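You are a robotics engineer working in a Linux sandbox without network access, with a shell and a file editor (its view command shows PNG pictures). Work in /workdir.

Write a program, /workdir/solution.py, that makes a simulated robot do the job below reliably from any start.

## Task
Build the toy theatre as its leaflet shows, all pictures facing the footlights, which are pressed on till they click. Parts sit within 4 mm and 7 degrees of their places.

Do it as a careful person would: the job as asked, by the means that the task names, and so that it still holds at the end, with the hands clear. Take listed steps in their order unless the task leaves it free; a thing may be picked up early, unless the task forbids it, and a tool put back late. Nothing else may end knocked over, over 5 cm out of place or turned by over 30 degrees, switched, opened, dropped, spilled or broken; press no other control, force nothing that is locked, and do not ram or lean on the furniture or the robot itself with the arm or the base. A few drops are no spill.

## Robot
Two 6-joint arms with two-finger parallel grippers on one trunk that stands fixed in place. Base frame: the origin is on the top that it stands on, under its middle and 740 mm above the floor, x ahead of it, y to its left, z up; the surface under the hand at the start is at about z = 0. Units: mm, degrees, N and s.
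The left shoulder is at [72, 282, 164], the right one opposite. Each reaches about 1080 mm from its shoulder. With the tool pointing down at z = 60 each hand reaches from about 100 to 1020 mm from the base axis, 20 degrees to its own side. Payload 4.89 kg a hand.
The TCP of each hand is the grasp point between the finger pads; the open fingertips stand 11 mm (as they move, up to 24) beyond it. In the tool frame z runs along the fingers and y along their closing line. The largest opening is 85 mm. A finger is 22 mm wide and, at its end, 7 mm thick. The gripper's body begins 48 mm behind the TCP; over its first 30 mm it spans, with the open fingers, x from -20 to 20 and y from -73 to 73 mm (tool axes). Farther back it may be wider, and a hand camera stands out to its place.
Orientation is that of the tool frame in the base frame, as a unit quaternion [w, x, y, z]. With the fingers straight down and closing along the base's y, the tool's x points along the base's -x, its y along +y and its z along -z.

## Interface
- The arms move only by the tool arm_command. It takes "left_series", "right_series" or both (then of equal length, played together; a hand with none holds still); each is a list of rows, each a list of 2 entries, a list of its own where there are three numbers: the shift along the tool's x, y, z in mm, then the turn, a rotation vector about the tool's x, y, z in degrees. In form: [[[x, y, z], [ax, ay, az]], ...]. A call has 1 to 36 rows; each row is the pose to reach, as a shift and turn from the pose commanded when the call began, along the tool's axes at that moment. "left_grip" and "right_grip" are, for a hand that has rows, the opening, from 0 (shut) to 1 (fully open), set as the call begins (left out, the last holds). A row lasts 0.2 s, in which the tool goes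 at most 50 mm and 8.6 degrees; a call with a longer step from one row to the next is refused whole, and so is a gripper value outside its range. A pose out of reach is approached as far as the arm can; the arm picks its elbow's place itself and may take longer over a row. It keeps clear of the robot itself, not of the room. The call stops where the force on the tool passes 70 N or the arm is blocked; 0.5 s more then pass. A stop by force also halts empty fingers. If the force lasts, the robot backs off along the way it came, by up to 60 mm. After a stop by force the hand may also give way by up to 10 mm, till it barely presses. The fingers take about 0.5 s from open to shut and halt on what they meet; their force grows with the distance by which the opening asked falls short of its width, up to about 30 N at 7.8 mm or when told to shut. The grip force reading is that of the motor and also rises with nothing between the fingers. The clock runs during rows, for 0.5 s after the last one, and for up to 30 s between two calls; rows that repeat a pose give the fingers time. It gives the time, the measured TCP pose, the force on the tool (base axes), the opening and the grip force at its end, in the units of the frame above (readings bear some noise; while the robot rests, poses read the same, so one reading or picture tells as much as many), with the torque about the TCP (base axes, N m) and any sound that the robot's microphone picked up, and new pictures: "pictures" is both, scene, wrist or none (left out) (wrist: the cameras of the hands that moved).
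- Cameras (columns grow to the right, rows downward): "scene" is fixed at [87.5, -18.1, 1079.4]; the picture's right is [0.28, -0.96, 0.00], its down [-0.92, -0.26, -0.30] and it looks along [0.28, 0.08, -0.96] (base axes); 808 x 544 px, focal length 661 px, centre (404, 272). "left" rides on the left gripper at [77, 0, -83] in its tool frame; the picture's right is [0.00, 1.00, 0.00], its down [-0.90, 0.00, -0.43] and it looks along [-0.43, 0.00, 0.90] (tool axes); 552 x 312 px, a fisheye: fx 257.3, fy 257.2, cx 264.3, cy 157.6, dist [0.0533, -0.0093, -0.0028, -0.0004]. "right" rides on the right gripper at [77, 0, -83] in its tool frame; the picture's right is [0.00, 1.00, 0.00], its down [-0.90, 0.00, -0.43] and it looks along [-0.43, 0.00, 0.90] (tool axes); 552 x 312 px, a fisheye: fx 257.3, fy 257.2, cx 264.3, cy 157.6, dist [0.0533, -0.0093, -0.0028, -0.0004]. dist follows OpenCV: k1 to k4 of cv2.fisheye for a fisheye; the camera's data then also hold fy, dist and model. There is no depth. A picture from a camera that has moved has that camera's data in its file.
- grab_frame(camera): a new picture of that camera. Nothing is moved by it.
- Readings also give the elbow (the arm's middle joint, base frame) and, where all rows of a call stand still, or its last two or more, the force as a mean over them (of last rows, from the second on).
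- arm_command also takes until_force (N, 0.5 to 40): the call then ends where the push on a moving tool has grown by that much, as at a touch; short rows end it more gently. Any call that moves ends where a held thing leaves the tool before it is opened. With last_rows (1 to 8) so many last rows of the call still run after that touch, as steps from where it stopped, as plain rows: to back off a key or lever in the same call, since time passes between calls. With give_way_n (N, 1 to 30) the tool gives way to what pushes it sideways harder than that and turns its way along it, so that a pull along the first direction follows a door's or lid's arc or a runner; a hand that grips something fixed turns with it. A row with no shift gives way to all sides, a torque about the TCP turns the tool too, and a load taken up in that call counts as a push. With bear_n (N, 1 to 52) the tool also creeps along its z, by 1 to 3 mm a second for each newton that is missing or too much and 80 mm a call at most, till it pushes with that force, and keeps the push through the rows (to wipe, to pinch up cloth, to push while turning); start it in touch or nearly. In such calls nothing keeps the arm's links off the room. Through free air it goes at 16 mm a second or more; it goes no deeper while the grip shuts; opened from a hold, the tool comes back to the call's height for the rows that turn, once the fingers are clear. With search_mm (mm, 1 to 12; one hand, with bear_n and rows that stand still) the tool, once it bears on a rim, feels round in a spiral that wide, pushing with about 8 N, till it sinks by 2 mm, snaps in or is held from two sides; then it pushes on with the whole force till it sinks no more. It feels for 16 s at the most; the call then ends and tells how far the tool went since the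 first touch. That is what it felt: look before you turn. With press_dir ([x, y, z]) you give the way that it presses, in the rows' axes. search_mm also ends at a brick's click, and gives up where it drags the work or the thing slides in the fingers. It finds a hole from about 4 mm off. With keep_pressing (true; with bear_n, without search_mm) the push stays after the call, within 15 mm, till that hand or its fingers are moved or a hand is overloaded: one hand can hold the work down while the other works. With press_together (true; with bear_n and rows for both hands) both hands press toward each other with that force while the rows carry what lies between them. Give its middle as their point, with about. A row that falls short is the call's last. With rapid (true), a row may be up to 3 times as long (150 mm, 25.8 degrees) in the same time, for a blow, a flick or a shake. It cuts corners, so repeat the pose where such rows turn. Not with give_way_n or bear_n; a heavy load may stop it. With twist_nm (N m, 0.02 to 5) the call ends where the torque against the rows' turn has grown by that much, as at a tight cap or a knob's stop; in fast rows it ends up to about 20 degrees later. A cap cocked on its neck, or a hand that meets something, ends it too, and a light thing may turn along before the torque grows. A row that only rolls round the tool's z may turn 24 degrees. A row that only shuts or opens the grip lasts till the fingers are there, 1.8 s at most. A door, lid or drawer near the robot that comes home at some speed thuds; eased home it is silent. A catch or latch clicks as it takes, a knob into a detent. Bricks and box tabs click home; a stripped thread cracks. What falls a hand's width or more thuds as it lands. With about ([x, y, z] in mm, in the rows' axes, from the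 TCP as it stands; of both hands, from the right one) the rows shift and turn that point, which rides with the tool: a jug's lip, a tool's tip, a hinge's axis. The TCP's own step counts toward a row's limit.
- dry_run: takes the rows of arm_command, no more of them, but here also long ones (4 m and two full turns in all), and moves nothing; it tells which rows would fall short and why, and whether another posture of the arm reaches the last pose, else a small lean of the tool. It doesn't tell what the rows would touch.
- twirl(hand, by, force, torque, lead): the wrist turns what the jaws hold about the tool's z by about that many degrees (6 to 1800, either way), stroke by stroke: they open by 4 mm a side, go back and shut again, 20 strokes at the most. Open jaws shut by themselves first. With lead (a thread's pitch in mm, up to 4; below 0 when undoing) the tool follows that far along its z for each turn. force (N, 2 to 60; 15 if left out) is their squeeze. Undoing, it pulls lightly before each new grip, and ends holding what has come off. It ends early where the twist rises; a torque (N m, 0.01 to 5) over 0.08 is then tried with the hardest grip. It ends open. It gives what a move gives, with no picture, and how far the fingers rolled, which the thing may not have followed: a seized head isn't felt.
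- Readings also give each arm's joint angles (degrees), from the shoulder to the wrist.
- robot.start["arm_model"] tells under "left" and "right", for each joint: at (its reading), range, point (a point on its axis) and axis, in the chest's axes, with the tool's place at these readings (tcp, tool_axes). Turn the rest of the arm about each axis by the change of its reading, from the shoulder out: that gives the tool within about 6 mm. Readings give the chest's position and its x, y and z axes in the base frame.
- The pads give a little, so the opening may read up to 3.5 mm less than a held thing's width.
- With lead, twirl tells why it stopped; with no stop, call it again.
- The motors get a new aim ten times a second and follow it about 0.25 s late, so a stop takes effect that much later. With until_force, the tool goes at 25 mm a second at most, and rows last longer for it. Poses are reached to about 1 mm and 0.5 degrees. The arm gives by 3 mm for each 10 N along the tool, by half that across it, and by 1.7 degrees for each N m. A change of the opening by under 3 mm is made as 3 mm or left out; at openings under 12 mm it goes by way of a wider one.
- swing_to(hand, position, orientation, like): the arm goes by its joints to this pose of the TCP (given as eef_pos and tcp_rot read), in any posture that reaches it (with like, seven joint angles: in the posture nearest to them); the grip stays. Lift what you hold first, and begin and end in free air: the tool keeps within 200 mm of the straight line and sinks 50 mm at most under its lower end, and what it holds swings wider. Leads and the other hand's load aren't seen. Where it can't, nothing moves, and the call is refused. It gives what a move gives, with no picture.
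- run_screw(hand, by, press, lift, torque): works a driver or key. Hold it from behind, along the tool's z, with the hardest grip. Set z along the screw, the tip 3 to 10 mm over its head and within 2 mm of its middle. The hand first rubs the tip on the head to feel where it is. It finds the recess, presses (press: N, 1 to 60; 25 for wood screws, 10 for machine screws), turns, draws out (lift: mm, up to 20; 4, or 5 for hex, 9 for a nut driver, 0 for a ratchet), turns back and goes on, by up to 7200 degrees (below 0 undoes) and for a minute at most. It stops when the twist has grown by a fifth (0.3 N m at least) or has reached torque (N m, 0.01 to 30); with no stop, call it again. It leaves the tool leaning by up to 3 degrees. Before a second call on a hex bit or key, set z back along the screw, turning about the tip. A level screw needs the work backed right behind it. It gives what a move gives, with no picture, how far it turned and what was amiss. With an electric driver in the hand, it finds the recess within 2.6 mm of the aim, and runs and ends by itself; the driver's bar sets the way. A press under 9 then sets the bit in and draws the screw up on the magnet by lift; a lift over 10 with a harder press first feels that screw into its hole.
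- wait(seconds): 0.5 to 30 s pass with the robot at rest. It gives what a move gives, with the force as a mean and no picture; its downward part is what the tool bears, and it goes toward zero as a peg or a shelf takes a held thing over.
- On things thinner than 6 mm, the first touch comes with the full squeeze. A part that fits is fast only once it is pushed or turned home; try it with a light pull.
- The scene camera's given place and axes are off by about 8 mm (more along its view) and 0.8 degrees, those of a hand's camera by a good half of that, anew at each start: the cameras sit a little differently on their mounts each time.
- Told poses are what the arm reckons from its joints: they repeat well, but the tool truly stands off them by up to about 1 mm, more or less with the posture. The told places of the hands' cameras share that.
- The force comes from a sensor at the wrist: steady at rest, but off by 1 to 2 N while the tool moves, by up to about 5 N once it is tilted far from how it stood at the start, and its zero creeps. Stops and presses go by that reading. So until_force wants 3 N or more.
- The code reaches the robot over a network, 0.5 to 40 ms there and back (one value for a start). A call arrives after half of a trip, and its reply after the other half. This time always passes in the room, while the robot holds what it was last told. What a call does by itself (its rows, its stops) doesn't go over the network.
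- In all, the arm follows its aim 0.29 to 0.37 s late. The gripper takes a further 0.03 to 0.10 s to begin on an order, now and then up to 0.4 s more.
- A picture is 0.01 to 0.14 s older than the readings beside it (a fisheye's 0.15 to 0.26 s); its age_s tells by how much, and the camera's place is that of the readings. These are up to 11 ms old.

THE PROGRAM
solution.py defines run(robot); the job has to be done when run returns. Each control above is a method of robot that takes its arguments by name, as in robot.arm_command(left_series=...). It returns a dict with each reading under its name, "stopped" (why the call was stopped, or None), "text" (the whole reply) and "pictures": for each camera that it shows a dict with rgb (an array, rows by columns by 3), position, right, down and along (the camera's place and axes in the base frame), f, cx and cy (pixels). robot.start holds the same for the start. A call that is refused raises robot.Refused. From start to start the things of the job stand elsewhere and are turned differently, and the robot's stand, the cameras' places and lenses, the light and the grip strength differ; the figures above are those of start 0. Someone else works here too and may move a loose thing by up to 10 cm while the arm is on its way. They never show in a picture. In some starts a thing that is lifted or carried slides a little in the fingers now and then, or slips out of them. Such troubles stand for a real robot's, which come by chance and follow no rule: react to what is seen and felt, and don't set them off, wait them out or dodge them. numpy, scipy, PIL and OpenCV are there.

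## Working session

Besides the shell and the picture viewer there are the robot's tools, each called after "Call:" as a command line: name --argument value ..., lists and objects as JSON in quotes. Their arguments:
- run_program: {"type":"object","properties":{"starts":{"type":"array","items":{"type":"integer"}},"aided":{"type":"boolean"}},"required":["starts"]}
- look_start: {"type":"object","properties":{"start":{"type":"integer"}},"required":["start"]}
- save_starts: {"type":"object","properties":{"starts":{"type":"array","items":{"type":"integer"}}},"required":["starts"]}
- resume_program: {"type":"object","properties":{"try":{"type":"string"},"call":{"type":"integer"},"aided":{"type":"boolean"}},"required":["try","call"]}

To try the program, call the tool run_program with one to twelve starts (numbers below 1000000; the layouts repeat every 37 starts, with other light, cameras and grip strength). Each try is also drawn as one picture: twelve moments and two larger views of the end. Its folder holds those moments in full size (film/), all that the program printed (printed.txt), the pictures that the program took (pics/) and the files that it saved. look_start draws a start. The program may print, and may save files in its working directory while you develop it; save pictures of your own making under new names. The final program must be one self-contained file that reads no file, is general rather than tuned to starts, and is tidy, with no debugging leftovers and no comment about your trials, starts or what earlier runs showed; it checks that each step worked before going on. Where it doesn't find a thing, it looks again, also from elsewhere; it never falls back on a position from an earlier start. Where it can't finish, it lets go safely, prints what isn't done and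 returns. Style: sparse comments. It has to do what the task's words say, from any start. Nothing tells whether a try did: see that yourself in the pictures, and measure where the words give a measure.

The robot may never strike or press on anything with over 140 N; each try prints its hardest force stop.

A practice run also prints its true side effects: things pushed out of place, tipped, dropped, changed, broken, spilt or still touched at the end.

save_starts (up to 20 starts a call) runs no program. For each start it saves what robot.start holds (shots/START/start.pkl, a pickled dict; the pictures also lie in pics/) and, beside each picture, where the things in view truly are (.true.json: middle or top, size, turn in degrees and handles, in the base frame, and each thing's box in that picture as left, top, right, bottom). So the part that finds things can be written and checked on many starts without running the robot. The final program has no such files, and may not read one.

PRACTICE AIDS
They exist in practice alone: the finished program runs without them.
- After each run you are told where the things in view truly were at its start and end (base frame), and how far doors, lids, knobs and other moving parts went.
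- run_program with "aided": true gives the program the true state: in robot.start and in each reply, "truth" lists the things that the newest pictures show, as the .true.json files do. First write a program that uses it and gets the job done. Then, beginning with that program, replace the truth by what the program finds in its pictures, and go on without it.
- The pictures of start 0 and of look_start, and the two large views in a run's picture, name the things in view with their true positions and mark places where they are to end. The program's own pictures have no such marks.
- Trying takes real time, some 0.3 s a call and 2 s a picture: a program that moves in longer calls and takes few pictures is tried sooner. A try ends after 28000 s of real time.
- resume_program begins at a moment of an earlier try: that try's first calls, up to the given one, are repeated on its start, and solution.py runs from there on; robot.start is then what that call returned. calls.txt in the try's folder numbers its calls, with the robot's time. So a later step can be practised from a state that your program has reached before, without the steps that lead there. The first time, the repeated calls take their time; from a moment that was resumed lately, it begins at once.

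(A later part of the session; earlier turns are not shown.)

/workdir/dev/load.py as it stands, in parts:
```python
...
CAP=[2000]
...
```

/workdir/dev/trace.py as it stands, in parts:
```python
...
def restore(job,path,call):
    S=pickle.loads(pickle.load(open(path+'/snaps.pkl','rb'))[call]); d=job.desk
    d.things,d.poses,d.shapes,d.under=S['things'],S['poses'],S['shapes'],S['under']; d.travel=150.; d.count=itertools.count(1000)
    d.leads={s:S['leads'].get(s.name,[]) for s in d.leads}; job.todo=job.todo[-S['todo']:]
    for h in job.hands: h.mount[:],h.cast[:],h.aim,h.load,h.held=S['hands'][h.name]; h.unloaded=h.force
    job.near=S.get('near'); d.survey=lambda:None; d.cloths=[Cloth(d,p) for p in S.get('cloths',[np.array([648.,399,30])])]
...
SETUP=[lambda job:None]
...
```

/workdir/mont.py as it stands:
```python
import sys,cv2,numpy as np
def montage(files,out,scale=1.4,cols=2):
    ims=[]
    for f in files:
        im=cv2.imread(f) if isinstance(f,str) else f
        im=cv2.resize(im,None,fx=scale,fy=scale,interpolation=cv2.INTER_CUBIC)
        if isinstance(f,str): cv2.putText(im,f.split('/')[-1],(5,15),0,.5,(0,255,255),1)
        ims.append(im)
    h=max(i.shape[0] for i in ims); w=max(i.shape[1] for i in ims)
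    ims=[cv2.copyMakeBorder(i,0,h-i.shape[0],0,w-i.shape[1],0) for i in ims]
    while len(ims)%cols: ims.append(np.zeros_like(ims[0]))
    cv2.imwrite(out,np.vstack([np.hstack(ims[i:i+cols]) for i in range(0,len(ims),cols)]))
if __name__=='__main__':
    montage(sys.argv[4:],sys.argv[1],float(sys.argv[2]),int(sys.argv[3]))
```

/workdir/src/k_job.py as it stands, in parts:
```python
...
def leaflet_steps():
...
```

```bash
cd /workdir; cat src/k_job.py
```

```text
# ---------------------------------------------------------------- the job

SPOTS = [("stage", (-8, 15, DECK)), ("panels", (0, -60, BLOCK)), ("panels", (70, -60, BLOCK)), ("panels", (60, 100, BOARD)),
         ("panels", (-20, 100, BOARD)), ("figures", (-65, 70, BOARD)), ("figures", (-65, -40, BOARD)), ("figures", (60, 0, BLOCK))]
PROBES = [(0, 0), (0, 0), (0, 2.5), (0, -2.5), (1.8, 0), (-1.8, 0), (0, 5), (0, -5)]
WIGGLE = [r * turn(Z, 60 * k)[:3, 0] for k, r in enumerate(np.r_[np.linspace(0.8, 2, 12), np.linspace(2, 0, 6)])]


class Step:
    """One part of the leaflet: its seat on the stage, how deep it goes in, and where beside that its rim can be felt."""

    def __init__(self, name, part, seat, depth, beside, opening):
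        self.name, self.part, self.seat, self.depth, self.beside, self.opening = name, part, shift(seat), depth, beside, opening
        self.slide = 10 if part in KNOBS else 30
        self.lift = self.slide + 23
        self.widths = {PILLAR: (15, 21), HEADER: (2.5, 6.5)}.get(part, (1.5, 5))

    def load(self, held):
        """The part's boxes in the tool's axes, with room for it to slide down in the fingers."""
        return [b for z in (0, -self.slide) for b in moved(held @ shift(0, 0, z), self.part.boxes)]


def leaflet_steps():
    flats = ["waves", "whale", "boat", "houses", "lighthouse", "hills", "clock tower", "fir tree", "sky"]
    top = SEAT + PILLAR_TOP
    return ([Step(f"footlight {i + 1}", FOOTLIGHT, (*p, DECK), STUD, (0, 5.5), 26) for i, p in enumerate(STUDS)]
            + [Step(name, FLATS[name], (*FLATS[name].slot, SEAT), DECK - SEAT, (3.5, 0), 14) for name in flats]
            + [Step(f"pillar {i + 1}", PILLAR, (*p, SEAT), DECK - SEAT, (5, 0), 32) for i, p in enumerate(SOCKETS)]
            + [Step("header", HEADER, (SOCKETS[0][0], 0, top), PEG_TOP - PILLAR_TOP, (0, 8), 16)]
            + [Step(f"finial {i + 1}", FINIAL, (*p, top + BEAM), PEG_TOP - PILLAR_TOP - BEAM, (0, 6), 26) for i, p in enumerate(SOCKETS)])


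class Job:
    def __init__(self, robot):
        self.rig = Rig(robot)
        self.desk = Desk(self.rig)
        self.hands = (self.rig.left, self.rig.right)
        self.todo = leaflet_steps()
        self.troubles = (Blocked, robot.Refused)
        self.near, self.lean, self.handles, self.litter, self.missed = None, None, [], [], []

    def build(self):
        self.desk.survey()
        while self.todo:
            step = self.todo[0]
            if step.name == "pillar 1":
                self.hand_over(step, self.todo[1].seat)
            self.do(step)
            print(f"{self.todo.pop(0).name}: in place")
            self.put_cloths_back()

    def hand_over(self, step, socket):
        """If the right arm has no room at the left socket, it stands the pillar in the right one for the left hand."""
        desk, hand = self.desk, self.rig.right
        desk.park(self.rig.left)
        if not desk.fits(hand, desk.poses["stage"] @ step.seat @ down((0, 0, 104), 90), desk.gauge(hand, step.opening), 0, 12):
            relay = copy.copy(step)
            relay.seat = socket
            self.do(relay)

    def do(self, step):
        self.near = apply(self.desk.poses["figures" if step.part is HEADER else "panels"], (-100, 0, 0))
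        cloths, failures = filter(Cloth.look, sorted(self.desk.cloths, key=lambda cloth: norm(cloth.p - self.near))), 0
        for _ in range(30):
            hand = next((hand for hand in self.hands if hand.load), None)
            try:
                if hand is None:
                    self.fetch(step)
                elif self.lean is not None:
                    self.set_aside(hand, step.part, self.lean)
                elif self.handles:
                    self.pass_on(hand, step)
                else:
                    return self.insert(hand, step)
            except self.troubles as trouble:
                print(f"{step.name}: {trouble}")
                failures += 1
                if failures > 5:
                    raise
                if isinstance(trouble, Lost):
                    self.left_at(step.part, trouble.where)
                self.back_off()
                if isinstance(trouble, Missing) and step.part in KNOBS:
                    self.look_under(next(cloths, None))
        raise Blocked("it will not stand upright")

    def look_under(self, cloth):
        if cloth:
            self.put_cloths_back()
            self.near = cloth.p
            cloth.lay_aside([apply(self.desk.poses[base], spot) for base, spot in SPOTS if spot[2] == BOARD])

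    def put_cloths_back(self):
        for cloth in self.desk.cloths:
            cloth.put_back()

    def left_at(self, part, p):
        """Note that a part has been set down or has fallen there."""
        self.near = p
        self.litter.append(p)
        if part in (*KNOBS, PILLAR):
            self.desk.lead(part, 1.1, shift(*p[:2], floor_at(p, self.desk.supports())))

    def back_off(self):
        for hand in self.hands:
            if hand.T[2, 3] < 220:
                hand.aim = hand.T
                hand.line(shift(0, 0, 45) @ hand.aim, step=15, until_force=12)

    def fetch(self, step):
        self.lean, self.handles = None, []
        if step.part in KNOBS:
            self.fetch_knob(step)
        elif step.name in self.desk.poses:
            self.fetch_standing(step)
        elif step.name not in FLATS:
            self.fetch_loose(step)
        elif not self.desk.find_in_slot(step.part):
            self.fetch_fallen(step)

    def take(self, hand, step, name, G, held, widths):
        """Go down to the grasp G, shut the fingers and lift the part, which then has the pose `held` in the tool's axes."""
        hand.reach(shift(0, 0, hand.aim[2, 3] - G[2, 3]) @ G)
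        self.seize(hand, step, name, G, held, widths)
        hand.line(shift(0, 0, step.lift) @ hand.aim, step=9)

    def seize(self, hand, step, name, G, held, widths):
        opening = hand.width
        self.missed.append(G)
        if hand.line(G, step=5, until_force=8):
            raise Blocked("the fingers meet something on the way down")
        hand.reach(G)
        hand.grip(0)
        if not widths[0] < hand.width < widths[1]:
            hand.grip(opening)
            if name in STORED:
                self.desk.remove(name)
            raise Blocked("the fingers do not close on it")
        off = untwist(inv(G) @ hand.T) * (1, 0, 1, 0, 1, 0)
        hand.held, hand.load = inv(twist(off)) @ held, step.load(held)
        self.missed = []
        self.desk.remove(name)

    def with_room(self, hand, step, name, grasps, aside=False):
        """Those of the grasps that have room where the part is, if that is noted, and at its seat or else at some spot aside."""
        desk = self.desk
        gaps = desk.gauge(hand, step.opening + 2, [name])
        for before, after in grasps:
            ends = [desk.poses[name] @ before] if name in desk.poses else []
            ends += [] if aside else [desk.poses["stage"] @ step.seat @ after]
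            if all(desk.fits(hand, G, gaps, 0, 3) for G in ends):
                loaded = desk.gauge(hand, step.opening, [name], load=step.load(inv(after)))
                if all(desk.way_out(hand, G, step.lift, loaded) for G in ends) and (not aside or self.can_release(hand, step, name, inv(after), 0)):
                    yield before, after

    def fetch_standing(self, step):
        """Take a panel, figure or pillar from its rack, or from the stage."""
        desk, part = self.desk, step.part
        base = desk.under[step.name]
        z = 80 if part is PILLAR else part.grasp
        for hand in self.hands[::-1 if base == "figures" else 1]:
            desk.park(self.rig.other(hand))
            for G, _ in self.with_room(hand, step, step.name, blade_grasps(hand, [(y, z, 0) for y in ALONG.get(base, (0,))])):
                target = inv(desk.poses[base]) @ desk.poses[step.name] @ G
                if desk.approach(hand, base, shift(0, 0, part.height - z + 20) @ target, target, grip=step.opening + 2):
                    return self.take(hand, step, step.name, desk.poses[step.name] @ G, inv(G), step.widths)
        raise Blocked("no hand can take it from its rack")

    def fetch_loose(self, step):
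        """Take the header, or a pillar that has fallen."""
        desk, part = self.desk, step.part
        T, name = desk.find(part, self.near)
        self.near, first = T[:3, 3], desk.hand_for(T[:3, 3])
        for aside, hand in itertools.product((False,) if part is HEADER else (False, True), (first, self.rig.other(first))):
            desk.park(self.rig.other(hand))
            grasps = blade_grasps(hand, CREST_SPOTS) if part is HEADER else pillar_grasps(aside)
            for G, after in self.with_room(hand, step, name, grasps, aside):
                view = desk.look(hand, shift(0, 0, max(55, part.height * T[2, 2] - 60)) @ T @ G, then=[T @ G], grip=step.opening + 2)
                if view:
                    level = pose(T[:3, :3])
                    T, share = refine([view], T, part.rows, desk.solids(), (2, 2, 1), (4, 2.5, 2), lambda *x: inv(level) @ flat(*x) @ level)
                    if share < 0.45:
                        raise Blocked("it is not where it was")
                    self.lean = 0 if aside else None
                    return self.take(hand, step, name, T @ G, inv(after), step.widths)
        raise Blocked("no hand can take it where it lies")

    def fallen_plans(self, step, T):
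        """The grasps that have room: hand, tool pose in the part's axes, width between the pads, and the other hand's grasps if it must take over."""
        desk, part = self.desk, step.part
        first = desk.hand_for(T[:3, 3])
        desk.park(first)
        hands = (first, self.rig.other(first))
        spots = [(y, z, 0) for y in ALONG[part.rack] for z in sorted({part.grasp, max(part.grasp, part.height - 22)})]
        fitting = {hand: [G for G, _ in self.with_room(hand, step, None, blade_grasps(hand, spots))] for hand in hands}
        anyhow = sorted([*face_grasps(part, T), *edge_grasps(part, T, desk.supports())], key=lambda option: option[0])
        for direct, hand in itertools.product((True, False), hands):
            gauge = functools.cache(lambda opening: desk.gauge(hand, opening, load=[]))
            for _, G, span, opening in [(0, G, 3, 17) for G in fitting[hand]] if direct else anyhow:
                if (all(norm(untwist(inv(other) @ T @ G)) > 20 for other in self.missed)
                        and all(desk.fits(hand, T @ G @ shift(0, 0, -back), gauge(round(opening)), 0, 3) for back in range(2, 63, 12))
                        and desk.way_out(hand, T @ G, step.lift, desk.gauge(hand, span, load=moved(inv(G), part.boxes)))):
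                    handles = [] if direct else room_beside(G, opening, fitting[self.rig.other(hand)])
                    if direct or handles:
                        yield hand, G, span, opening, handles

    def line_up(self, hand, part, T, G, opening):
        """Bring the open fingers before a loose panel or figure; its pose as seen from there, or None if there is no way."""
        desk, name = self.desk, f"loose {part.name}"
        before = G @ shift(0, 0, apply(inv(G), part.rim)[:, 2].min() - 48)
        desk.put(name, T, part.boxes)
        try:
            view = desk.look(hand, T @ before, then=[T @ G], grip=opening)
        finally:
            desk.remove(name)
        if not view:
            return None
        T, share = refine([view], T, part.contour, desk.solids(), (1, 1), (3, 2), lambda x, y: G @ shift(x, y, 0) @ inv(G))
        if 0 < share < 0.3:
            raise Blocked("it is not where it was")
        hand.reach(T @ before)
        return T

    def fetch_fallen(self, step):
        """Take a panel or figure that has fallen; if it cannot be fitted with that grasp, `handles` are the other hand's grasps."""
        part = step.part
        found = self.desk.find_fallen(part, self.near)
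        self.near = (found @ part.middle)[:3, 3]
        plans = self.fallen_plans(step, found) if len(self.missed) < 2 else ()
        for hand, G, span, opening, self.handles in itertools.islice(plans, 12):
            T = self.line_up(hand, part, found, G, opening)
            if T is not None:
                break
        else:
            self.missed = []
            return self.slide_out(part, found)
        goal, widths = T @ G, step.widths
        if span > 10:
            # The fingertips feel for what it lies on. They advance as they shut, and are to keep touching that.
            advance, widths = tip_z(span) - tip_z(opening), (span - 6, span + 3)
            hand.line(goal @ shift(0, 0, -8), step=8, until_force=8)
            if hand.line(goal @ shift(0, 0, advance + 2), step=1.5, until_force=3):
                goal = goal @ shift(0, 0, np.clip(0, *(inv(goal) @ hand.T)[2, 3] - advance + np.array([0.3, 2])))
        self.seize(hand, step, None, goal, inv(goal) @ T, widths)
        if self.handles:
            hand.load = moved(hand.held, part.boxes)
        hand.line(shift(0, 0, step.lift) @ hand.aim, step=6)

    def slide_out(self, part, T):
        """Press on a lying panel or figure with shut fingers and slide it to where there is more room around it."""
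        desk, middle = self.desk, apply(T, part.face.mean(0))
        hand, P, boxes = desk.hand_for(middle), apply(T, np.vstack([edges(part.rim)[:, :3], part.face])), desk.boxes()
        taller = [b for b in boxes if skin([b], 500)[:, 2].max() > middle[2] + 3]
        gaps, least, moves = desk.gauge(hand, 0), min(distance(P, boxes).min() - 1, -0.5), []
        for heading in range(0, 360, 5):
            ahead = np.outer(np.arange(10, 161, 10), turn(Z, heading)[:3, 0])
            moves += itertools.takewhile(lambda move: distance(P + move, boxes).min() > least, ahead)
        moves.sort(key=lambda move: norm(move) / 15 - min(distance(P + move, taller).min(), 28))
        for move, yaw in itertools.product(moves[:12] if abs(T[2, 0]) > 0.8 else (), range(0, 360, 30)):
            G = down(middle + 32 * Z, yaw)
            if all(desk.fits(hand, shift(k * move) @ G, gaps, 1, 8) for k in (0, 0.5, 1)) and desk.go(hand, shift(0, 0, 20) @ G, grip=0):
                hand.line(shift(0, 0, -12) @ G, step=2, until_force=3)
                hand.line(shift(move) @ hand.aim, step=5, bear_n=4)
                hand.line(shift(0, 0, 50) @ hand.aim, step=15)
                self.near = middle + move
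                raise Blocked("it had to be slid into the open")
        raise Blocked("no hand can take it where it lies")

    def meetings(self, giver, part):
        """Poses of the held part in mid-air, each with a grasp by which the other hand can take it there."""
        desk, taker, A = self.desk, self.rig.other(giver), inv(giver.held)
        gaps, side = desk.gauge(giver), math.copysign(90, taker.base[1])
        for G in self.handles[:6]:
            across = unit(A[:3, 2] - G[:3, 2])
            level = inv(pose(np.column_stack([across, (Y_ := unit(np.cross(A[:3, 2], G[:3, 2] + 0.01 * X))), np.cross(across, Y_)])))
            options = []
            for x, y, z, yaw, pitch, roll in itertools.product((-90, -20), (0, -70), (200, 260), (0, 25, -25), (0, 20, -20), range(0, 360, 30)):
                M = shift(apply(desk.poses["stage"], (x, y, z))) @ turn(Z, side + yaw) @ turn(Y, pitch) @ turn(X, roll) @ level @ inv(part.middle)
                steep = max((M @ A)[2, 2], (M @ G)[2, 2])
                if steep < -0.2:
                    options.append((steep + z / 1000, M))
            for _, M in sorted(options, key=lambda option: option[0]):
                if taker.ik(M @ G) is not None and desk.fits(giver, M @ A, gaps, 25, 25):
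                    near = desk.gauge(taker, 16, other=giver.ik(M @ A))
                    if desk.fits(taker, M @ G @ shift(0, 0, -70), near, 25, 15) and desk.fits(taker, M @ G, near, 25, -10):
                        yield M, G

    def pass_on(self, giver, step):
        """Hold the part out to the other hand, which takes it the way it is to be fitted."""
        desk, part, taker = self.desk, step.part, self.rig.other(giver)
        desk.park(taker)
        for M, G in itertools.islice(self.meetings(giver, part), 8):
            if desk.go(giver, M @ inv(giver.held)):
                break
        else:
            raise Blocked("the hands find no way to meet")
        load, giver.load = giver.load, []
        try:
            T = desk.inspect_flat(part, giver.T @ giver.held, taker)
            T = self.line_up(taker, part, giver.T @ giver.held if T is None else T, G, step.opening + 2)
            if T is None:
                raise Blocked(f"the {taker.name} hand finds no way to it")
            self.seize(taker, step, None, T @ G, inv(G), step.widths)
        except self.troubles:
            giver.load, self.handles = load, self.handles[1:] + self.handles[:1]
            taker.line(taker.T @ shift(0, 0, -50), step=15)
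            raise
        self.handles = []
        giver.grip(min(giver.width + OPEN / 2, 85))
        giver.line(giver.aim @ shift(0, 0, -70), step=15)
        desk.park(giver)

    def knob_plans(self, step, T, name):
        """The grasps that have room: hand, place for the other hand, tool pose, opening and lean for setting the part down."""
        desk, solid = self.desk, step.part
        first = desk.hand_for(T[:3, 3])
        for grasps in (knob_grasps, rough_grasps):
            options = [option for option in grasps(solid, T) if all(norm(untwist(inv(G) @ option[1])) > 35 for G in self.missed)]
            for hand in (first, self.rig.other(first)):
                other = self.rig.other(hand)
                for park in PARKS[other.name]:
                    gauge = functools.cache(lambda opening: desk.gauge(hand, opening + 2, [name], other=other.ik(park)))
                    plans = ((hand, park, G, opening, lean) for _, G, opening, lean in options
                             if desk.fits(hand, G, gauge(opening), 0.5, 6) and desk.way_out(hand, G, step.lift, gauge(opening))
                             and (lean is None or self.can_release(hand, step, name, inv(G) @ T, lean)))
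                    yield from itertools.islice(plans, 30)

    def can_release(self, hand, step, name, held, lean):
        return next(self.release_poses(hand, step.part, held, lean, [name]), None) is not None

    def release_poses(self, hand, part, held, lean, without=()):
        """Where the hand can set the part down with this lean, at open spots; a pillar with its peg toward the robot."""
        desk = self.desk
        gaps = desk.gauge(hand, OPEN + 6, without, load=[])
        for base, spot in SPOTS:
            p, others = apply(desk.poses[base], spot), desk.boxes([base, *without])
            if (distance(p + 12 * Z[None], others)[0] < 35 or not desk.fits(hand, down(p + 26 * Z), gaps, 1, 20)
                    or any(norm((p - other)[:2]) < 60 for other in self.litter)):
                continue
            goals = []
            for yaw in range(0, 360, 30):
                R = down((0, 0, 0), yaw, lean)
                P = skin(moved(R @ held, part.boxes), 500) if isinstance(part, Flat) else apply(R @ held, part.points)
                G = shift(p - np.r_[P.mean(0)[:2], P[:, 2].min()]) @ R
                if desk.fits(hand, G, gaps, 0.2, 10) and distance(apply(G @ held, skin(part.boxes, 12)), others).min() > 8:
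                    q, facing = hand.ik(G), -100 * (G @ held)[0, 2] * (part is PILLAR)
                    goals.append((min(gaps(q)[1], 40) + 30 * math.sin(math.radians(q[4])) - abs(q[5]) / 20 + facing, G))
            yield from (G for _, G in sorted(goals, key=lambda goal: -goal[0])[:3])

    def fetch_knob(self, step):
        """Take a footlight or finial; if it cannot be fitted with that grasp, `lean` tells how to set it down better."""
        desk, solid = self.desk, step.part
        T, name = desk.find(solid, self.near)
        self.near, self.litter = T[:3, 3], [p for p in self.litter if norm((p - T[:3, 3])[:2]) > 60]
        for hand, park, G, opening, self.lean in self.knob_plans(step, T, name):
            desk.park(self.rig.other(hand), park)
            view = desk.look(hand, shift(0, 0, 30) @ G, then=[G], grip=opening)
            if view:
                break
        else:
            self.missed = []
            raise Blocked("no hand can take it where it lies")
        seen_at = T
        if seen(view, apply(T, solid.points), desk.solids()).mean() > 0.5:
            seen_at, _ = refine([view], T, solid.rows, desk.solids(), (1, 1), (3, 2), lambda x, y: inv(T) @ shift(x, y, 0) @ T)
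            if agreement([view], solid.rows, seen_at, desk.solids()) < 0.3:
                self.missed.append(G)
                raise Blocked("it is not where it was")
        self.take(hand, step, name, seen_at @ inv(T) @ G, inv(G) @ T, (12, opening - 3))
        if self.lean is None:
            hand.held[:3, :3] = (DOWN @ turn(Z, 90 if hand is self.rig.left else -90))[:3, :3]

    def set_aside(self, hand, part, lean):
        """Take the held part to an open spot, lower it till it touches, and let go."""
        for G in self.release_poses(hand, part, hand.held, lean):
            if self.desk.go(hand, shift(0, 0, 16) @ G, then=[G]):
                break
        hand.line(shift(0, 0, -hand.aim[2, 3]) @ hand.aim, step=2, until_force=3)
        T, hand.load = hand.T @ hand.held, []
        hand.grip(hand.width + 16)
        hand.line(shift(0, 0, 45) @ hand.aim, step=15)
        self.left_at(part, apply(T, (0, 0, part.height / 2)))

    def insert(self, hand, step):
        """Bring the held part home, feeling for its hole, and let go once it is seated."""
        desk, snaps, knob = self.desk, self.rig.snaps, step.part in KNOBS
        depth, hover = step.depth, step.depth + step.slide + 5

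        def at(z, x=0.0, y=0.0):
            return step.seat @ shift(x, y, z) @ inv(hand.held)

        def height():
            return (inv(desk.poses["stage"] @ step.seat) @ hand.T @ hand.held)[2, 3]

        def push(force):
            hand.line(shift(0, 0, -height() - 2 - force / 2) @ hand.aim, step=2, until_force=force)

        def bear(offsets, **options):
            hand.play([shift(p) @ hand.aim for p in offsets], press_dir=(-hand.aim[2, :3]).round(3).tolist(), **options)

        def seated(within=1.3):
            return self.rig.snaps > snaps if step.part is FOOTLIGHT else -4 < height() < within

        for attempt, offset in enumerate([(0, 0)] * 3 if knob else PROBES):
            if attempt == 2 and not knob:
                desk.relocate(hand, "stage")
            if not desk.approach(hand, "stage", at(hover), at(0)):
                raise Blocked(f"the {hand.name} hand finds no clear way")
            start = hover - 2
            if attempt or not knob:
                # A touch on the rim tells how far the part has slid; a firm one also sets it straight in the fingers.
                beside = np.multiply(step.beside, (-1) ** attempt)
                hand.reach(desk.poses["stage"] @ at(start, *beside))
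                touched = hand.line(desk.poses["stage"] @ at(depth - 5, *beside), step=2, until_force=3 if knob else 16)
                if touched or hand.force[2] > hand.unloaded[2] + 4:
                    hand.held = hand.held @ shift(0, 0, depth - height())
                start = depth + (20 if step.part is HEADER else 4)
                hand.line(desk.poses["stage"] @ at(start, *beside))
            hand.reach(desk.poses["stage"] @ at(start, *offset))
            push(4)
            before = hover
            while depth - 4 < height() < before - 0.7 and not seated():
                before = height()
                bear(WIGGLE, bear_n=4)
                push(5)
            if height() > depth - 2 and not isinstance(step.part, Flat):
                bear(np.zeros((2, 3)), bear_n=8, search_mm=min(3 + attempt, 6))
            for force in (10, 28, 12) if step.part is FOOTLIGHT else (10,):
                if height() < depth - 1.5 and (force == 12 or not seated()):
                    push(force)
            if seated(2.6) or not self.withdraw(hand, step):
                break
            hand.line(shift(0, 0, hover - height()) @ hand.aim, step=6)
        else:
            self.lean = 0 if knob else None
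            raise Blocked("it does not go home")
        hand.load = []
        hand.grip(step.opening)
        T = desk.poses["stage"] @ step.seat
        hand.line(shift(0, 0, T[2, 3] + step.part.height + 45 - hand.aim[2, 3]) @ hand.aim, step=15, look=True)
        desk.put(step.name, T, step.part.boxes, "stage")
        if not desk.confirm(hand, step.name, step.part):
            desk.remove(step.name)
            if step.part in desk.leads:
                desk.lead(step.part, 1.1, T)
            raise Blocked("it does not show in its place")

    def withdraw(self, hand, step):
        """Draw the part out again. If the stage comes along, set it down and take a new hold; False if the part stays fast."""
        low = hand.aim
        for _ in range(2):
            hand.line(shift(0, 0, step.depth + 2) @ low, step=4)
            if hand.force[2] > hand.unloaded[2] - 2:
                return True
            hand.line(low, step=4)
            hand.grip(hand.width + 8)
            hand.grip(0)
        return False

    def finish(self):
        """Let go of what is still held, put back what was moved and take both hands away."""
        chores = [functools.partial(self.set_aside, hand, self.todo[0].part, 0) for hand in self.hands if hand.load]
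        for chore in chores + [self.put_cloths_back] + [functools.partial(self.desk.park, hand) for hand in self.hands]:
            try:
                chore()
            except self.troubles as trouble:
                print(f"Not done at the end: {trouble}.")


def run(robot):
    job = Job(robot)
    try:
        job.build()
        print("The theatre is built.")
    except job.troubles as trouble:
        print(f"Stopped: {trouble}. Not done: {', '.join(step.name for step in job.todo)}.")
    job.finish()
```

```bash
cd /workdir; cat src/i_grasp.py; cat dev/trace.py
```

```text
# ---------------------------------------------------------------- grasps

OPEN = 28.0
SAFE_TILT = {FOOTLIGHT: 28, FINIAL: 12}
ALONG = {"panels": (0, 22, -22, 40, -40), "figures": (0,)}
CREST_SPOTS = [(y, 11 + abs(roll) / 4, roll) for roll in (0, 10, -10, 17, -17) for y in (0, 25, -25)]


def blade_grasps(hand, spots):
    """Ways to take a part by its faces at these spots (y, z, roll).

    Each is the tool's pose in the part's axes before and after the fingers shut, which rights a rolled part."""
    options = itertools.product(spots, (0, 12, -12, 24, -24), (-90, 90) if hand.name == "left" else (90, -90))
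    for (y, z, roll), lean, yaw in sorted(options, key=lambda o: abs(o[0][0]) / 2 + 1.5 * abs(o[0][2]) + o[1] ** 2 / 14):
        yield [shift(0, y, z + abs(lean) / 5) @ turn(Y, a) @ down((0, 0, 0), yaw, lean) @ shift(0, 0, -24) for a in (roll, 0)]


def pillar_grasps(aside):
    """The like for a pillar, whose four sides are the same: from its peg's end to fit it, or square across it to move it aside."""
    sides = range(0, 360, 90)
    heights, leans = ((66, 45, 87, 26, 106), (-90, 90)) if aside else ((80, 95, 66), (0, 15, -15, -30, -40, -50, -60, 30, 40, 50, 60))
    options = itertools.product(heights, leans, (-5, 0, 4) if aside else (0, 3, 6), (0, 15, -15, 30, -30))
    for z, lean, out, roll in sorted(options, key=lambda o: abs(o[0] - heights[0]) + abs(o[1]) / 2 + 5 * o[2] + abs(o[3])):
        if z > 70 or abs(lean) > 35:
            G = shift(0, 0, z) @ down((0, 0, 0), 0, lean) @ shift(0, 0, -24 - out)
            for side, seat_side in itertools.product(sides, sides[:1] if aside else sides):
                yield turn(Z, side + roll) @ G, turn(Z, seat_side) @ G


def pinch(solid, T, yaw, lean, tip_over=0.0):
    """Tool pose on the part's waist, and by how much the pads cover that.

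    The pads stay off the floor, also once the hand has tipped the part over by that angle."""
    R = down((0, 0, 0), yaw, lean)
    x, y, z = R[:3, :3].T
    P = apply(T, solid.points)
    waist = np.vstack([apply(T, np.outer(solid.waist, Z)) + k * np.cross(y, T[:3, 2]) for k in (-2, 2)])
    across = np.arange(-10, 10.1, 0.5)
    tips = waist.mean(0) + np.outer(across, x)
    tips += np.outer(np.min([(tips @ up - 11 * abs(up @ x) - (P @ up).min() - 1.3) / -(up @ z)
                             for up in (Z, apply(turn(y, -tip_over), Z))], 0), z)
    offsets = tips[:, None] - waist
    cover = np.minimum(np.minimum(11 - np.abs(offsets @ x), offsets @ z), 4).mean(1) - 0.02 * np.abs(across)
    return shift(tips[cover.argmax()] - tip_z(16) * z) @ R, float(cover.max())


def knob_grasps(solid, T):
    """Ways to take the part by its waist: cost, tool pose, opening, and the lean for setting it down (None: fit it at once)."""
    axis, tilt = T[:3, 2], angle(T[:3, 2], Z)
    heading = math.degrees(math.atan2(axis[1], axis[0]))
    yaws = (heading, heading + 180) if 5 < tilt < 175 else range(0, 360, 15)
    options = []
    for yaw, lean in itertools.product(yaws, (0, -10, 10, -20, 20, -30, 30, 45, 60)):
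        if tilt < 1 and lean == 0:
            G = pinch(solid, T, yaw, 0)[0]
            options += [(abs(x) / 4 - 5, G @ shift(x, 0, 0), OPEN, None) for x in (0, -4, 4)]
            continue
        signed = math.degrees(math.atan2(axis @ turn(Z, yaw)[:3, 0], axis[2]))
        choices = []
        for release in {lean, *range(-30, 66, 5)}:
            after = abs(wrap(signed + release - lean))
            if after <= SAFE_TILT[solid]:
                cost = 2 * after / SAFE_TILT[solid]
            elif tilt > 110 and 75 < after < 102:
                cost = 10 + abs(after - 90) / 10
            else:
                continue
            G, cover = pinch(solid, T, yaw, lean, release - lean)
            if cover > 1.2:
                choices.append((cost + 1.5 * (4 - cover) + (abs(lean) + abs(release)) / 60, G, OPEN, release))
        options += sorted(choices, key=lambda option: option[0])[:2]
    return sorted(options, key=lambda option: option[0])


def rough_grasps(solid, T):
    """Ways to take the part from any side, only to move it into the open."""
    P = apply(T, solid.points)
    middle, floor = apply(T, (0, 0, solid.height / 2)), P[:, 2].min()
    options = []
    for yaw, lean, x, room in itertools.product(range(0, 360, 15), (0, 15, -15, 30, 45, 60), (0, -4, 4, -7, 7), (11, 6)):
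        R = down((0, 0, 0), yaw, lean)
        span, askew = np.ptp(P @ R[:3, 1]), abs(T[:3, 2] @ R[:3, 1])
        tip = middle + x * R[:3, 0]
        tip += R[:3, 2] * (tip[2] - 11 * abs(R[2, 0]) - floor - 1.3) / -R[2, 2]
        if (tip - middle) @ R[:3, 2] > 2.5 and not (solid is FINIAL and 0.55 < askew < 0.95):
            cost = abs(lean) / 30 + abs(x) / 3 + 4 * min(askew, 0.3 + math.sqrt(1.001 - askew ** 2)) - room / 3
            options.append((cost, shift(tip - tip_z(span) * R[:3, 2]) @ R, round(span + room), lean))
    return sorted(options, key=lambda option: option[0])


def strips(part):
    """Strips as wide as a finger across a panel or figure: axes whose z runs along the strip, and the rim's (y, z) in them."""
    rim = edges(part.rim, 0.5, margin=0)[:, :3]
    for spin in range(0, 360, 15):
        s = apply(turn(X, -spin), rim)[:, 1]
        for y in np.arange(s.min(), s.max(), 2.5):
            R = turn(X, spin) @ shift(0, y, 0)
            yield R, *apply(inv(R), rim)[:, 1:].T


def face_grasps(part, T):
    """Ways to take a fallen panel or figure by its faces: cost, tool pose in its axes, width between the pads and opening."""
    for R, s, t in strips(part):
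        top = t[np.abs(s) < 12.5].max()
        if np.ptp(np.r_[0, s[(np.abs(s) < 9) & (t > top - 11)]]) > 15 and t[np.abs(s) < 22].max() < top + 25:
            slant = angle((T @ R)[:3, 2], Z)
            if slant < 57:
                yield from ((slant / 12 + abs((inv(R) @ part.middle)[1, 3]) / 25, R @ down((0, 0, top + 8), yaw), 3, 17) for yaw in (90, -90))


def edge_grasps(part, T, supports):
    """The like for taking it by its edges, with the fingertips as deep as what it lies on allows."""
    for (R, s, t), lean in itertools.product(strips(part), (0, 12, -12, 24, -24)):
        lo, hi = t[np.abs(s) < 12].min(), t[np.abs(s) < 12].max()
        G = R @ shift(0, 0, (lo + hi) / 2) @ turn(Y, math.copysign(90, -T[2, 0])) @ turn(Z, 90) @ turn(Y, lean)
        W, span = T @ G, hi - lo
        if span > 78 or W[2, 2] > -0.7:
            continue
        tips = apply(W, [(x, side * (span / 2 + y), 0) for x in (-11, -5, 0, 5, 11) for y in (0, 4, 8) for side in (1, -1)])
        depth = min(((tips[:, 2] - floor_at(tips, supports)) / -W[2, 2]).min(), 5)
        x, _, z = apply(inv(G) @ R, np.column_stack([0 * s, s, t])).T
        pad = (np.abs(x) < 9.5) & (z < depth - 0.4)
        top, bottom = s[pad & (t > hi - 1.4)], s[pad & (t < lo + 1.4)]
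        if len(top) and len(bottom) and min(top.max() - bottom.min(), bottom.max() - top.min()) > 2:
            level = max(np.ptp(s[pad & (side * t > (side * t)[pad].max() - 0.3)]) for side in (1, -1))
            cost = 6 + span / 40 - level / 10 - min(depth, 3) + angle(W[:3, 2], -Z) / 15 + abs(lean) / 12 + abs((inv(R) @ part.middle)[1, 3]) / 25
            if level > 4:
                yield from ((cost + 8 / room, G @ shift(0, 0, depth - 0.3 - tip_z(span)), span, min(span + room, 85)) for room in (12, 6))


def room_beside(G, opening, others):
    """Those of another hand's grasps on the same part that keep clear of this one, the roomiest first."""
    boxes = moved(G, gripper_boxes(min(opening + 4, 85)))
    P = np.vstack(gripper_skin(16))[::3]
    gaps = [min(distance(apply(H @ shift(0, 0, -back), P), boxes).min() for back in (0, 25, 50)) for H in others]
    return [others[i] for i in np.argsort(-np.minimum(gaps, 24), kind="stable") if gaps[i] > 12]
# dev wrapper: logs what the job does into calls.log, keeps views + state snapshots
exec(open('/workdir/dev/load.py').read())
import builtins,traceback,time
LOG=[None]; STORE=[]; JOB=[None]
def note(*a): LOG[0].f.write('# '+' '.join(map(str,a))+'\n'); LOG[0].f.flush()
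def print(*a): note('PRINT',*a); SAID.append(' '.join(map(str,a)))
SAID=[]
def fmt(x):
    if isinstance(x,np.ndarray) and x.shape==(4,4): return f"T({x[0,3]:.1f},{x[1,3]:.1f},{x[2,3]:.1f}|y{yaw_of(x):.1f} t{angle(x[:3,2],Z):.0f})"
    if isinstance(x,np.ndarray): return str(x.round(2)) if x.size<8 else 'arr'
    if isinstance(x,(float,np.floating)): return f'{x:.2f}'
    if isinstance(x,(tuple,list)): return '['+' '.join(map(fmt,x))+']' if not(len(x) and isinstance(x[0],View)) and len(x)<7 else f'{len(x)}v'
    if hasattr(x,'name'): return x.name
    if isinstance(x,(str,int,bool,type(None))): return str(x)
    return '.'
DEPTH=[0]
def spy(owner,name,nargs=2,quiet=False,enter=False):
    f=owner[name] if isinstance(owner,dict) else getattr(owner,name); skip=0 if isinstance(owner,dict) else 1
    def g(*a,**k):
        if enter: note('>',name,*map(fmt,a[skip:skip+nargs]))
        DEPTH[0]+=quiet
        try: r=f(*a,**k)
        finally: DEPTH[0]-=quiet
        if not DEPTH[0] and not enter: note(name,*map(fmt,a[skip:skip+nargs]),'=>',fmt(r))
        return r
    owner.__setitem__(name,g) if isinstance(owner,dict) else setattr(owner,name,g)
G_=globals()
spy(G_,'refine',2); spy(G_,'settle',2,True); spy(G_,'fit_knob',3,True); spy(G_,'agreement',2); spy(G_,'calibrate',1); spy(G_,'painted_side',1); spy(G_,'match',0)
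spy(G_,'fit_pillar',0,True); spy(G_,'red_bar',0); spy(G_,'red_share',0); spy(Desk,'find_in_slot',1); spy(Desk,'find_fallen',2); spy(Desk,'inspect_flat',2); spy(G_,'fit_flat',0,True); spy(G_,'right_way_round',0); spy(Job,'line_up',5); spy(Job,'pass_on',1,enter=True); spy(Job,'seize',4,enter=True); spy(Desk,'heaps',2); spy(Cloth,'move',2,enter=True); spy(Desk,'fit_header',2,True); spy(Desk,'find',1); spy(Desk,'confirm',2); spy(Desk,'refit',2,True); spy(G_,'coverage',2); spy(Desk,'relocate',2,enter=True); spy(Desk,'park',0,enter=False) if 0 else None
for n_,k_ in(('take',4),('insert',2),('set_aside',3),('back_off',0)): spy(Job,n_,k_,enter=True)
_notice=Desk.notice
def notice(self,views,*a):
    _notice(self,views,*a); note('leads',*[s.name[:2]+':'+','.join(f"({T[0,3]:.0f},{T[1,3]:.0f}){k:.2f}" for k,T,n in L[:7]) for s,L in self.leads.items()])
Desk.notice=notice
_go=Room.go
def go_(self,hand,goal,*a,**k):
    r=_go(self,hand,goal,*a,**k)
    if not r: note('NOWAY',hand.name,fmt(goal))
    return r
Room.go=go_
_view=Hand.view
def view_(self):
    v=_view(self)
    if not STORE or STORE[-1][0]!=LOG[0].n:
        w=copy.copy(v); w.rgb=v.rgb.astype(np.uint8); STORE.append((LOG[0].n,self.name,w.__dict__,dict(JOB[0].desk.poses),self.T,self.width,self.held.copy()))
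    return v
Hand.view=view_
_line=Hand.play
def play_(self,poses,*a,**k):
    r=_line(self,poses,*a,**k); j=JOB[0]
    if self.load and ('until_force' in k or 'bear_n' in k) and j.todo and 'stage' in j.desk.poses:
        note('   err',untwist(inv(j.desk.poses['stage']@j.todo[0].seat)@self.T@self.held).round(1).tolist())
    return r
Hand.play=play_
SNAP={}
def snapshot(job):
    d=job.desk; sol=lambda s:s.name
    SNAP[LOG[0].n]=pickle.dumps(dict(things=d.things,poses=d.poses,shapes=d.shapes,under=d.under,leads={s.name:v for s,v in d.leads.items()},todo=len(job.todo),cloths=[c.p for c in d.cloths],near=job.near,
        hands={h.name:(h.mount,h.cast,h.aim,h.load,h.held) for h in job.hands}))
    note('SNAP',job.todo[0].name,'at call',LOG[0].n,'=',LOG[0].all)
def restore(job,path,call):
    S=pickle.loads(pickle.load(open(path+'/snaps.pkl','rb'))[call]); d=job.desk
    d.things,d.poses,d.shapes,d.under=S['things'],S['poses'],S['shapes'],S['under']; d.travel=150.; d.count=itertools.count(1000)
    d.leads={s:S['leads'].get(s.name,[]) for s in d.leads}; job.todo=job.todo[-S['todo']:]
    for h in job.hands: h.mount[:],h.cast[:],h.aim,h.load,h.held=S['hands'][h.name]; h.unloaded=h.force
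    job.near=S.get('near'); d.survey=lambda:None; d.cloths=[Cloth(d,p) for p in S.get('cloths',[np.array([648.,399,30])])]
_do=Job.do
def do_(self,step):
    snapshot(self); pickle.dump(SNAP,open('snaps.pkl','wb')); return _do(self,step)
Job.do=do_
_ff=Job.fetch_fallen
def ff_(self,step):
    snapshot(self); pickle.dump(SNAP,open('snaps.pkl','wb')); return _ff(self,step)
Job.fetch_fallen=ff_
_init=Job.__init__
SETUP=[lambda job:None]
def init_(self,robot): _init(self,robot); JOB[0]=self; SETUP[0](self)
Job.__init__=init_
_run=run
def run(robot):
    LOG[0]=Spy(robot)
    try: _run(LOG[0])
    except Exception: note(traceback.format_exc()); SAID.append(traceback.format_exc()[-100:])
    finally:
        pickle.dump(STORE,open('views.pkl','wb'))
        builtins.print(' | '.join(s for s in SAID if not s.endswith('in place'))[-160:])
```

```bash
cd /workdir; grep -n "SNAP" runs/040_start5/printed.txt runs/040_start30/printed.txt; ls runs/040_start5 runs/040_start30; sed -n 88,96p runs/040_start5/calls.txt | cut -c1-200; sed -n 153,159p runs/040_start30/calls.txt | cut -c1-200
```

```text
runs/040_start30:
calls.log
calls.txt
film
film.png
pics
printed.txt
snaps.pkl
solution.py
views.pkl

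runs/040_start5:
calls.log
calls.txt
film
film.png
pics
printed.txt
snaps.pkl
solution.py
views.pkl
88 157.4 s arm_command
89 157.6 s dry_run
90 161.5 s arm_command
91 161.6 s dry_run
92 163.9 s arm_command
93 164.2 s dry_run
94 167.9 s arm_command
95 168.0 s dry_run
96 169.9 s arm_command
153 292.1 s dry_run
154 295.2 s arm_command
155 295.3 s dry_run
156 297.6 s arm_command
157 297.8 s dry_run
158 300.3 s arm_command
159 300.5 s dry_run
```

```bash
cd /workdir; grep -n "SNAP" runs/040_start5/calls.log runs/040_start30/calls.log; grep -n "CAP" dev/load.py
cat > solution.py <<'E'
exec(open('/workdir/dev/fall.py').read())
def setup(job):
    restore(job,'/workdir/runs/040_start5',62)
    job.todo=[s for s in leaflet_steps() if s.name=='whale']; job.desk.cloths=[]
    CAP[0]=500
SETUP[0]=setup
E
```

```text
runs/040_start5/calls.log:49:# SNAP waves at call 23 = 42
runs/040_start5/calls.log:86:# SNAP whale at call 44 = 66
runs/040_start5/calls.log:136:# SNAP whale at call 62 = 92
runs/040_start5/calls.log:198:# SNAP whale at call 90 = 135
runs/040_start5/calls.log:258:# SNAP whale at call 116 = 176
runs/040_start5/calls.log:318:# SNAP whale at call 142 = 217
runs/040_start5/calls.log:378:# SNAP whale at call 168 = 258
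runs/040_start30/calls.log:49:# SNAP waves at call 23 = 42
runs/040_start30/calls.log:97:# SNAP waves at call 39 = 64
runs/040_start30/calls.log:145:# SNAP whale at call 69 = 105
runs/040_start30/calls.log:183:# SNAP boat at call 91 = 131
runs/040_start30/calls.log:233:# SNAP boat at call 109 = 156
runs/040_start30/calls.log:283:# SNAP boat at call 128 = 189
runs/040_start30/calls.log:332:# SNAP boat at call 145 = 220
runs/040_start30/calls.log:380:# SNAP boat at call 162 = 251
runs/040_start30/calls.log:429:# SNAP boat at call 179 = 282
20:CAP=[2000]
28:            if getattr(s,'t',0)-s.start.get('time',0)>CAP[0]: raise RuntimeError('dev time cap')
```

Call:
resume_program --try "040_start5" --call 92

```text
start 5: the program ran to its end; ended at 665 s after 234 calls; force stops 0; side effects: th whale is still touched; picture: runs/041_start5/film.png
truly, at the start (base frame, mm): theatre stage middle [286.0, -16.0, 14.0], turned -90.0 degrees; waves panel middle [241.0, 229.0, 27.0], turned -90.0 degrees; sailing boat figure middle [345.0, -342.0, 44.0], turned -95.0 degrees; whale figure middle [354.0, -243.0, 37.0], turned -95.0 degrees; lighthouse figure middle [420.0, -288.0, 58.0], turned -95.0 degrees; houses panel middle [311.0, 229.0, 41.0], turned -90.0 degrees; fir tree figure middle [414.0, -358.0, 59.0], turned -95.0 degrees; clock tower figure middle [426.0, -218.0, 60.0], turned -95.0 degrees; hills panel middle [381.0, 229.0, 54.0], turned -90.0 degrees; sky panel middle [453.0, 229.0, 68.0], turned -90.0 degrees; pillar middle [337.0, -436.0, 77.0], turned -95.0 degrees; finial middle [449.0, 474.0, 16.0], turned 145.0 degrees; pillar middle [407.0, -442.0, 77.0], turned -95.0 degrees; finial middle [298.0, 415.0, 25.0], turned -48.0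 degrees; theatre header middle [224.0, -290.0, 30.0], turned -108.0 degrees; footlight middle [346.0, 468.0, 9.0], turned -130.0 degrees
truly, at the end (base frame, mm): theatre stage middle [288.0, -16.0, 14.0], turned -90.0 degrees; waves panel middle [236.0, -16.0, 25.0], turned -90.0 degrees; sailing boat figure middle [344.0, -344.0, 44.0], turned -95.0 degrees; whale figure middle [258.0, -37.0, 47.0], turned -90.0 degrees; lighthouse figure middle [419.0, -290.0, 58.0], turned -95.0 degrees; houses panel middle [311.0, 229.0, 41.0], turned -90.0 degrees; fir tree figure middle [413.0, -360.0, 59.0], turned -95.0 degrees; clock tower figure middle [425.0, -220.0, 60.0], turned -95.0 degrees; hills panel middle [381.0, 229.0, 54.0], turned -90.0 degrees; sky panel middle [453.0, 229.0, 68.0], turned -90.0 degrees; pillar middle [336.0, -439.0, 77.0], turned -95.0 degrees; finial middle [449.0, 474.0, 16.0], turned 145.0 degrees; pillar middle [406.0, -444.0, 77.0], turned -95.0 degrees; finial middle [298.0, 415.0, 25.0], turned -48.0 degrees; theatre header middle [223.0, -293.0, 30.0], turned -107.0 degrees; footlight middle [216.0, 234.0, 18.0], turned 88.0 degrees
 not close on it | whale: it had to be slid into the open | tattr(self.robot, name)(**arguments)
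  File "<string>", line 28, in call
RuntimeError: dev time cap
```

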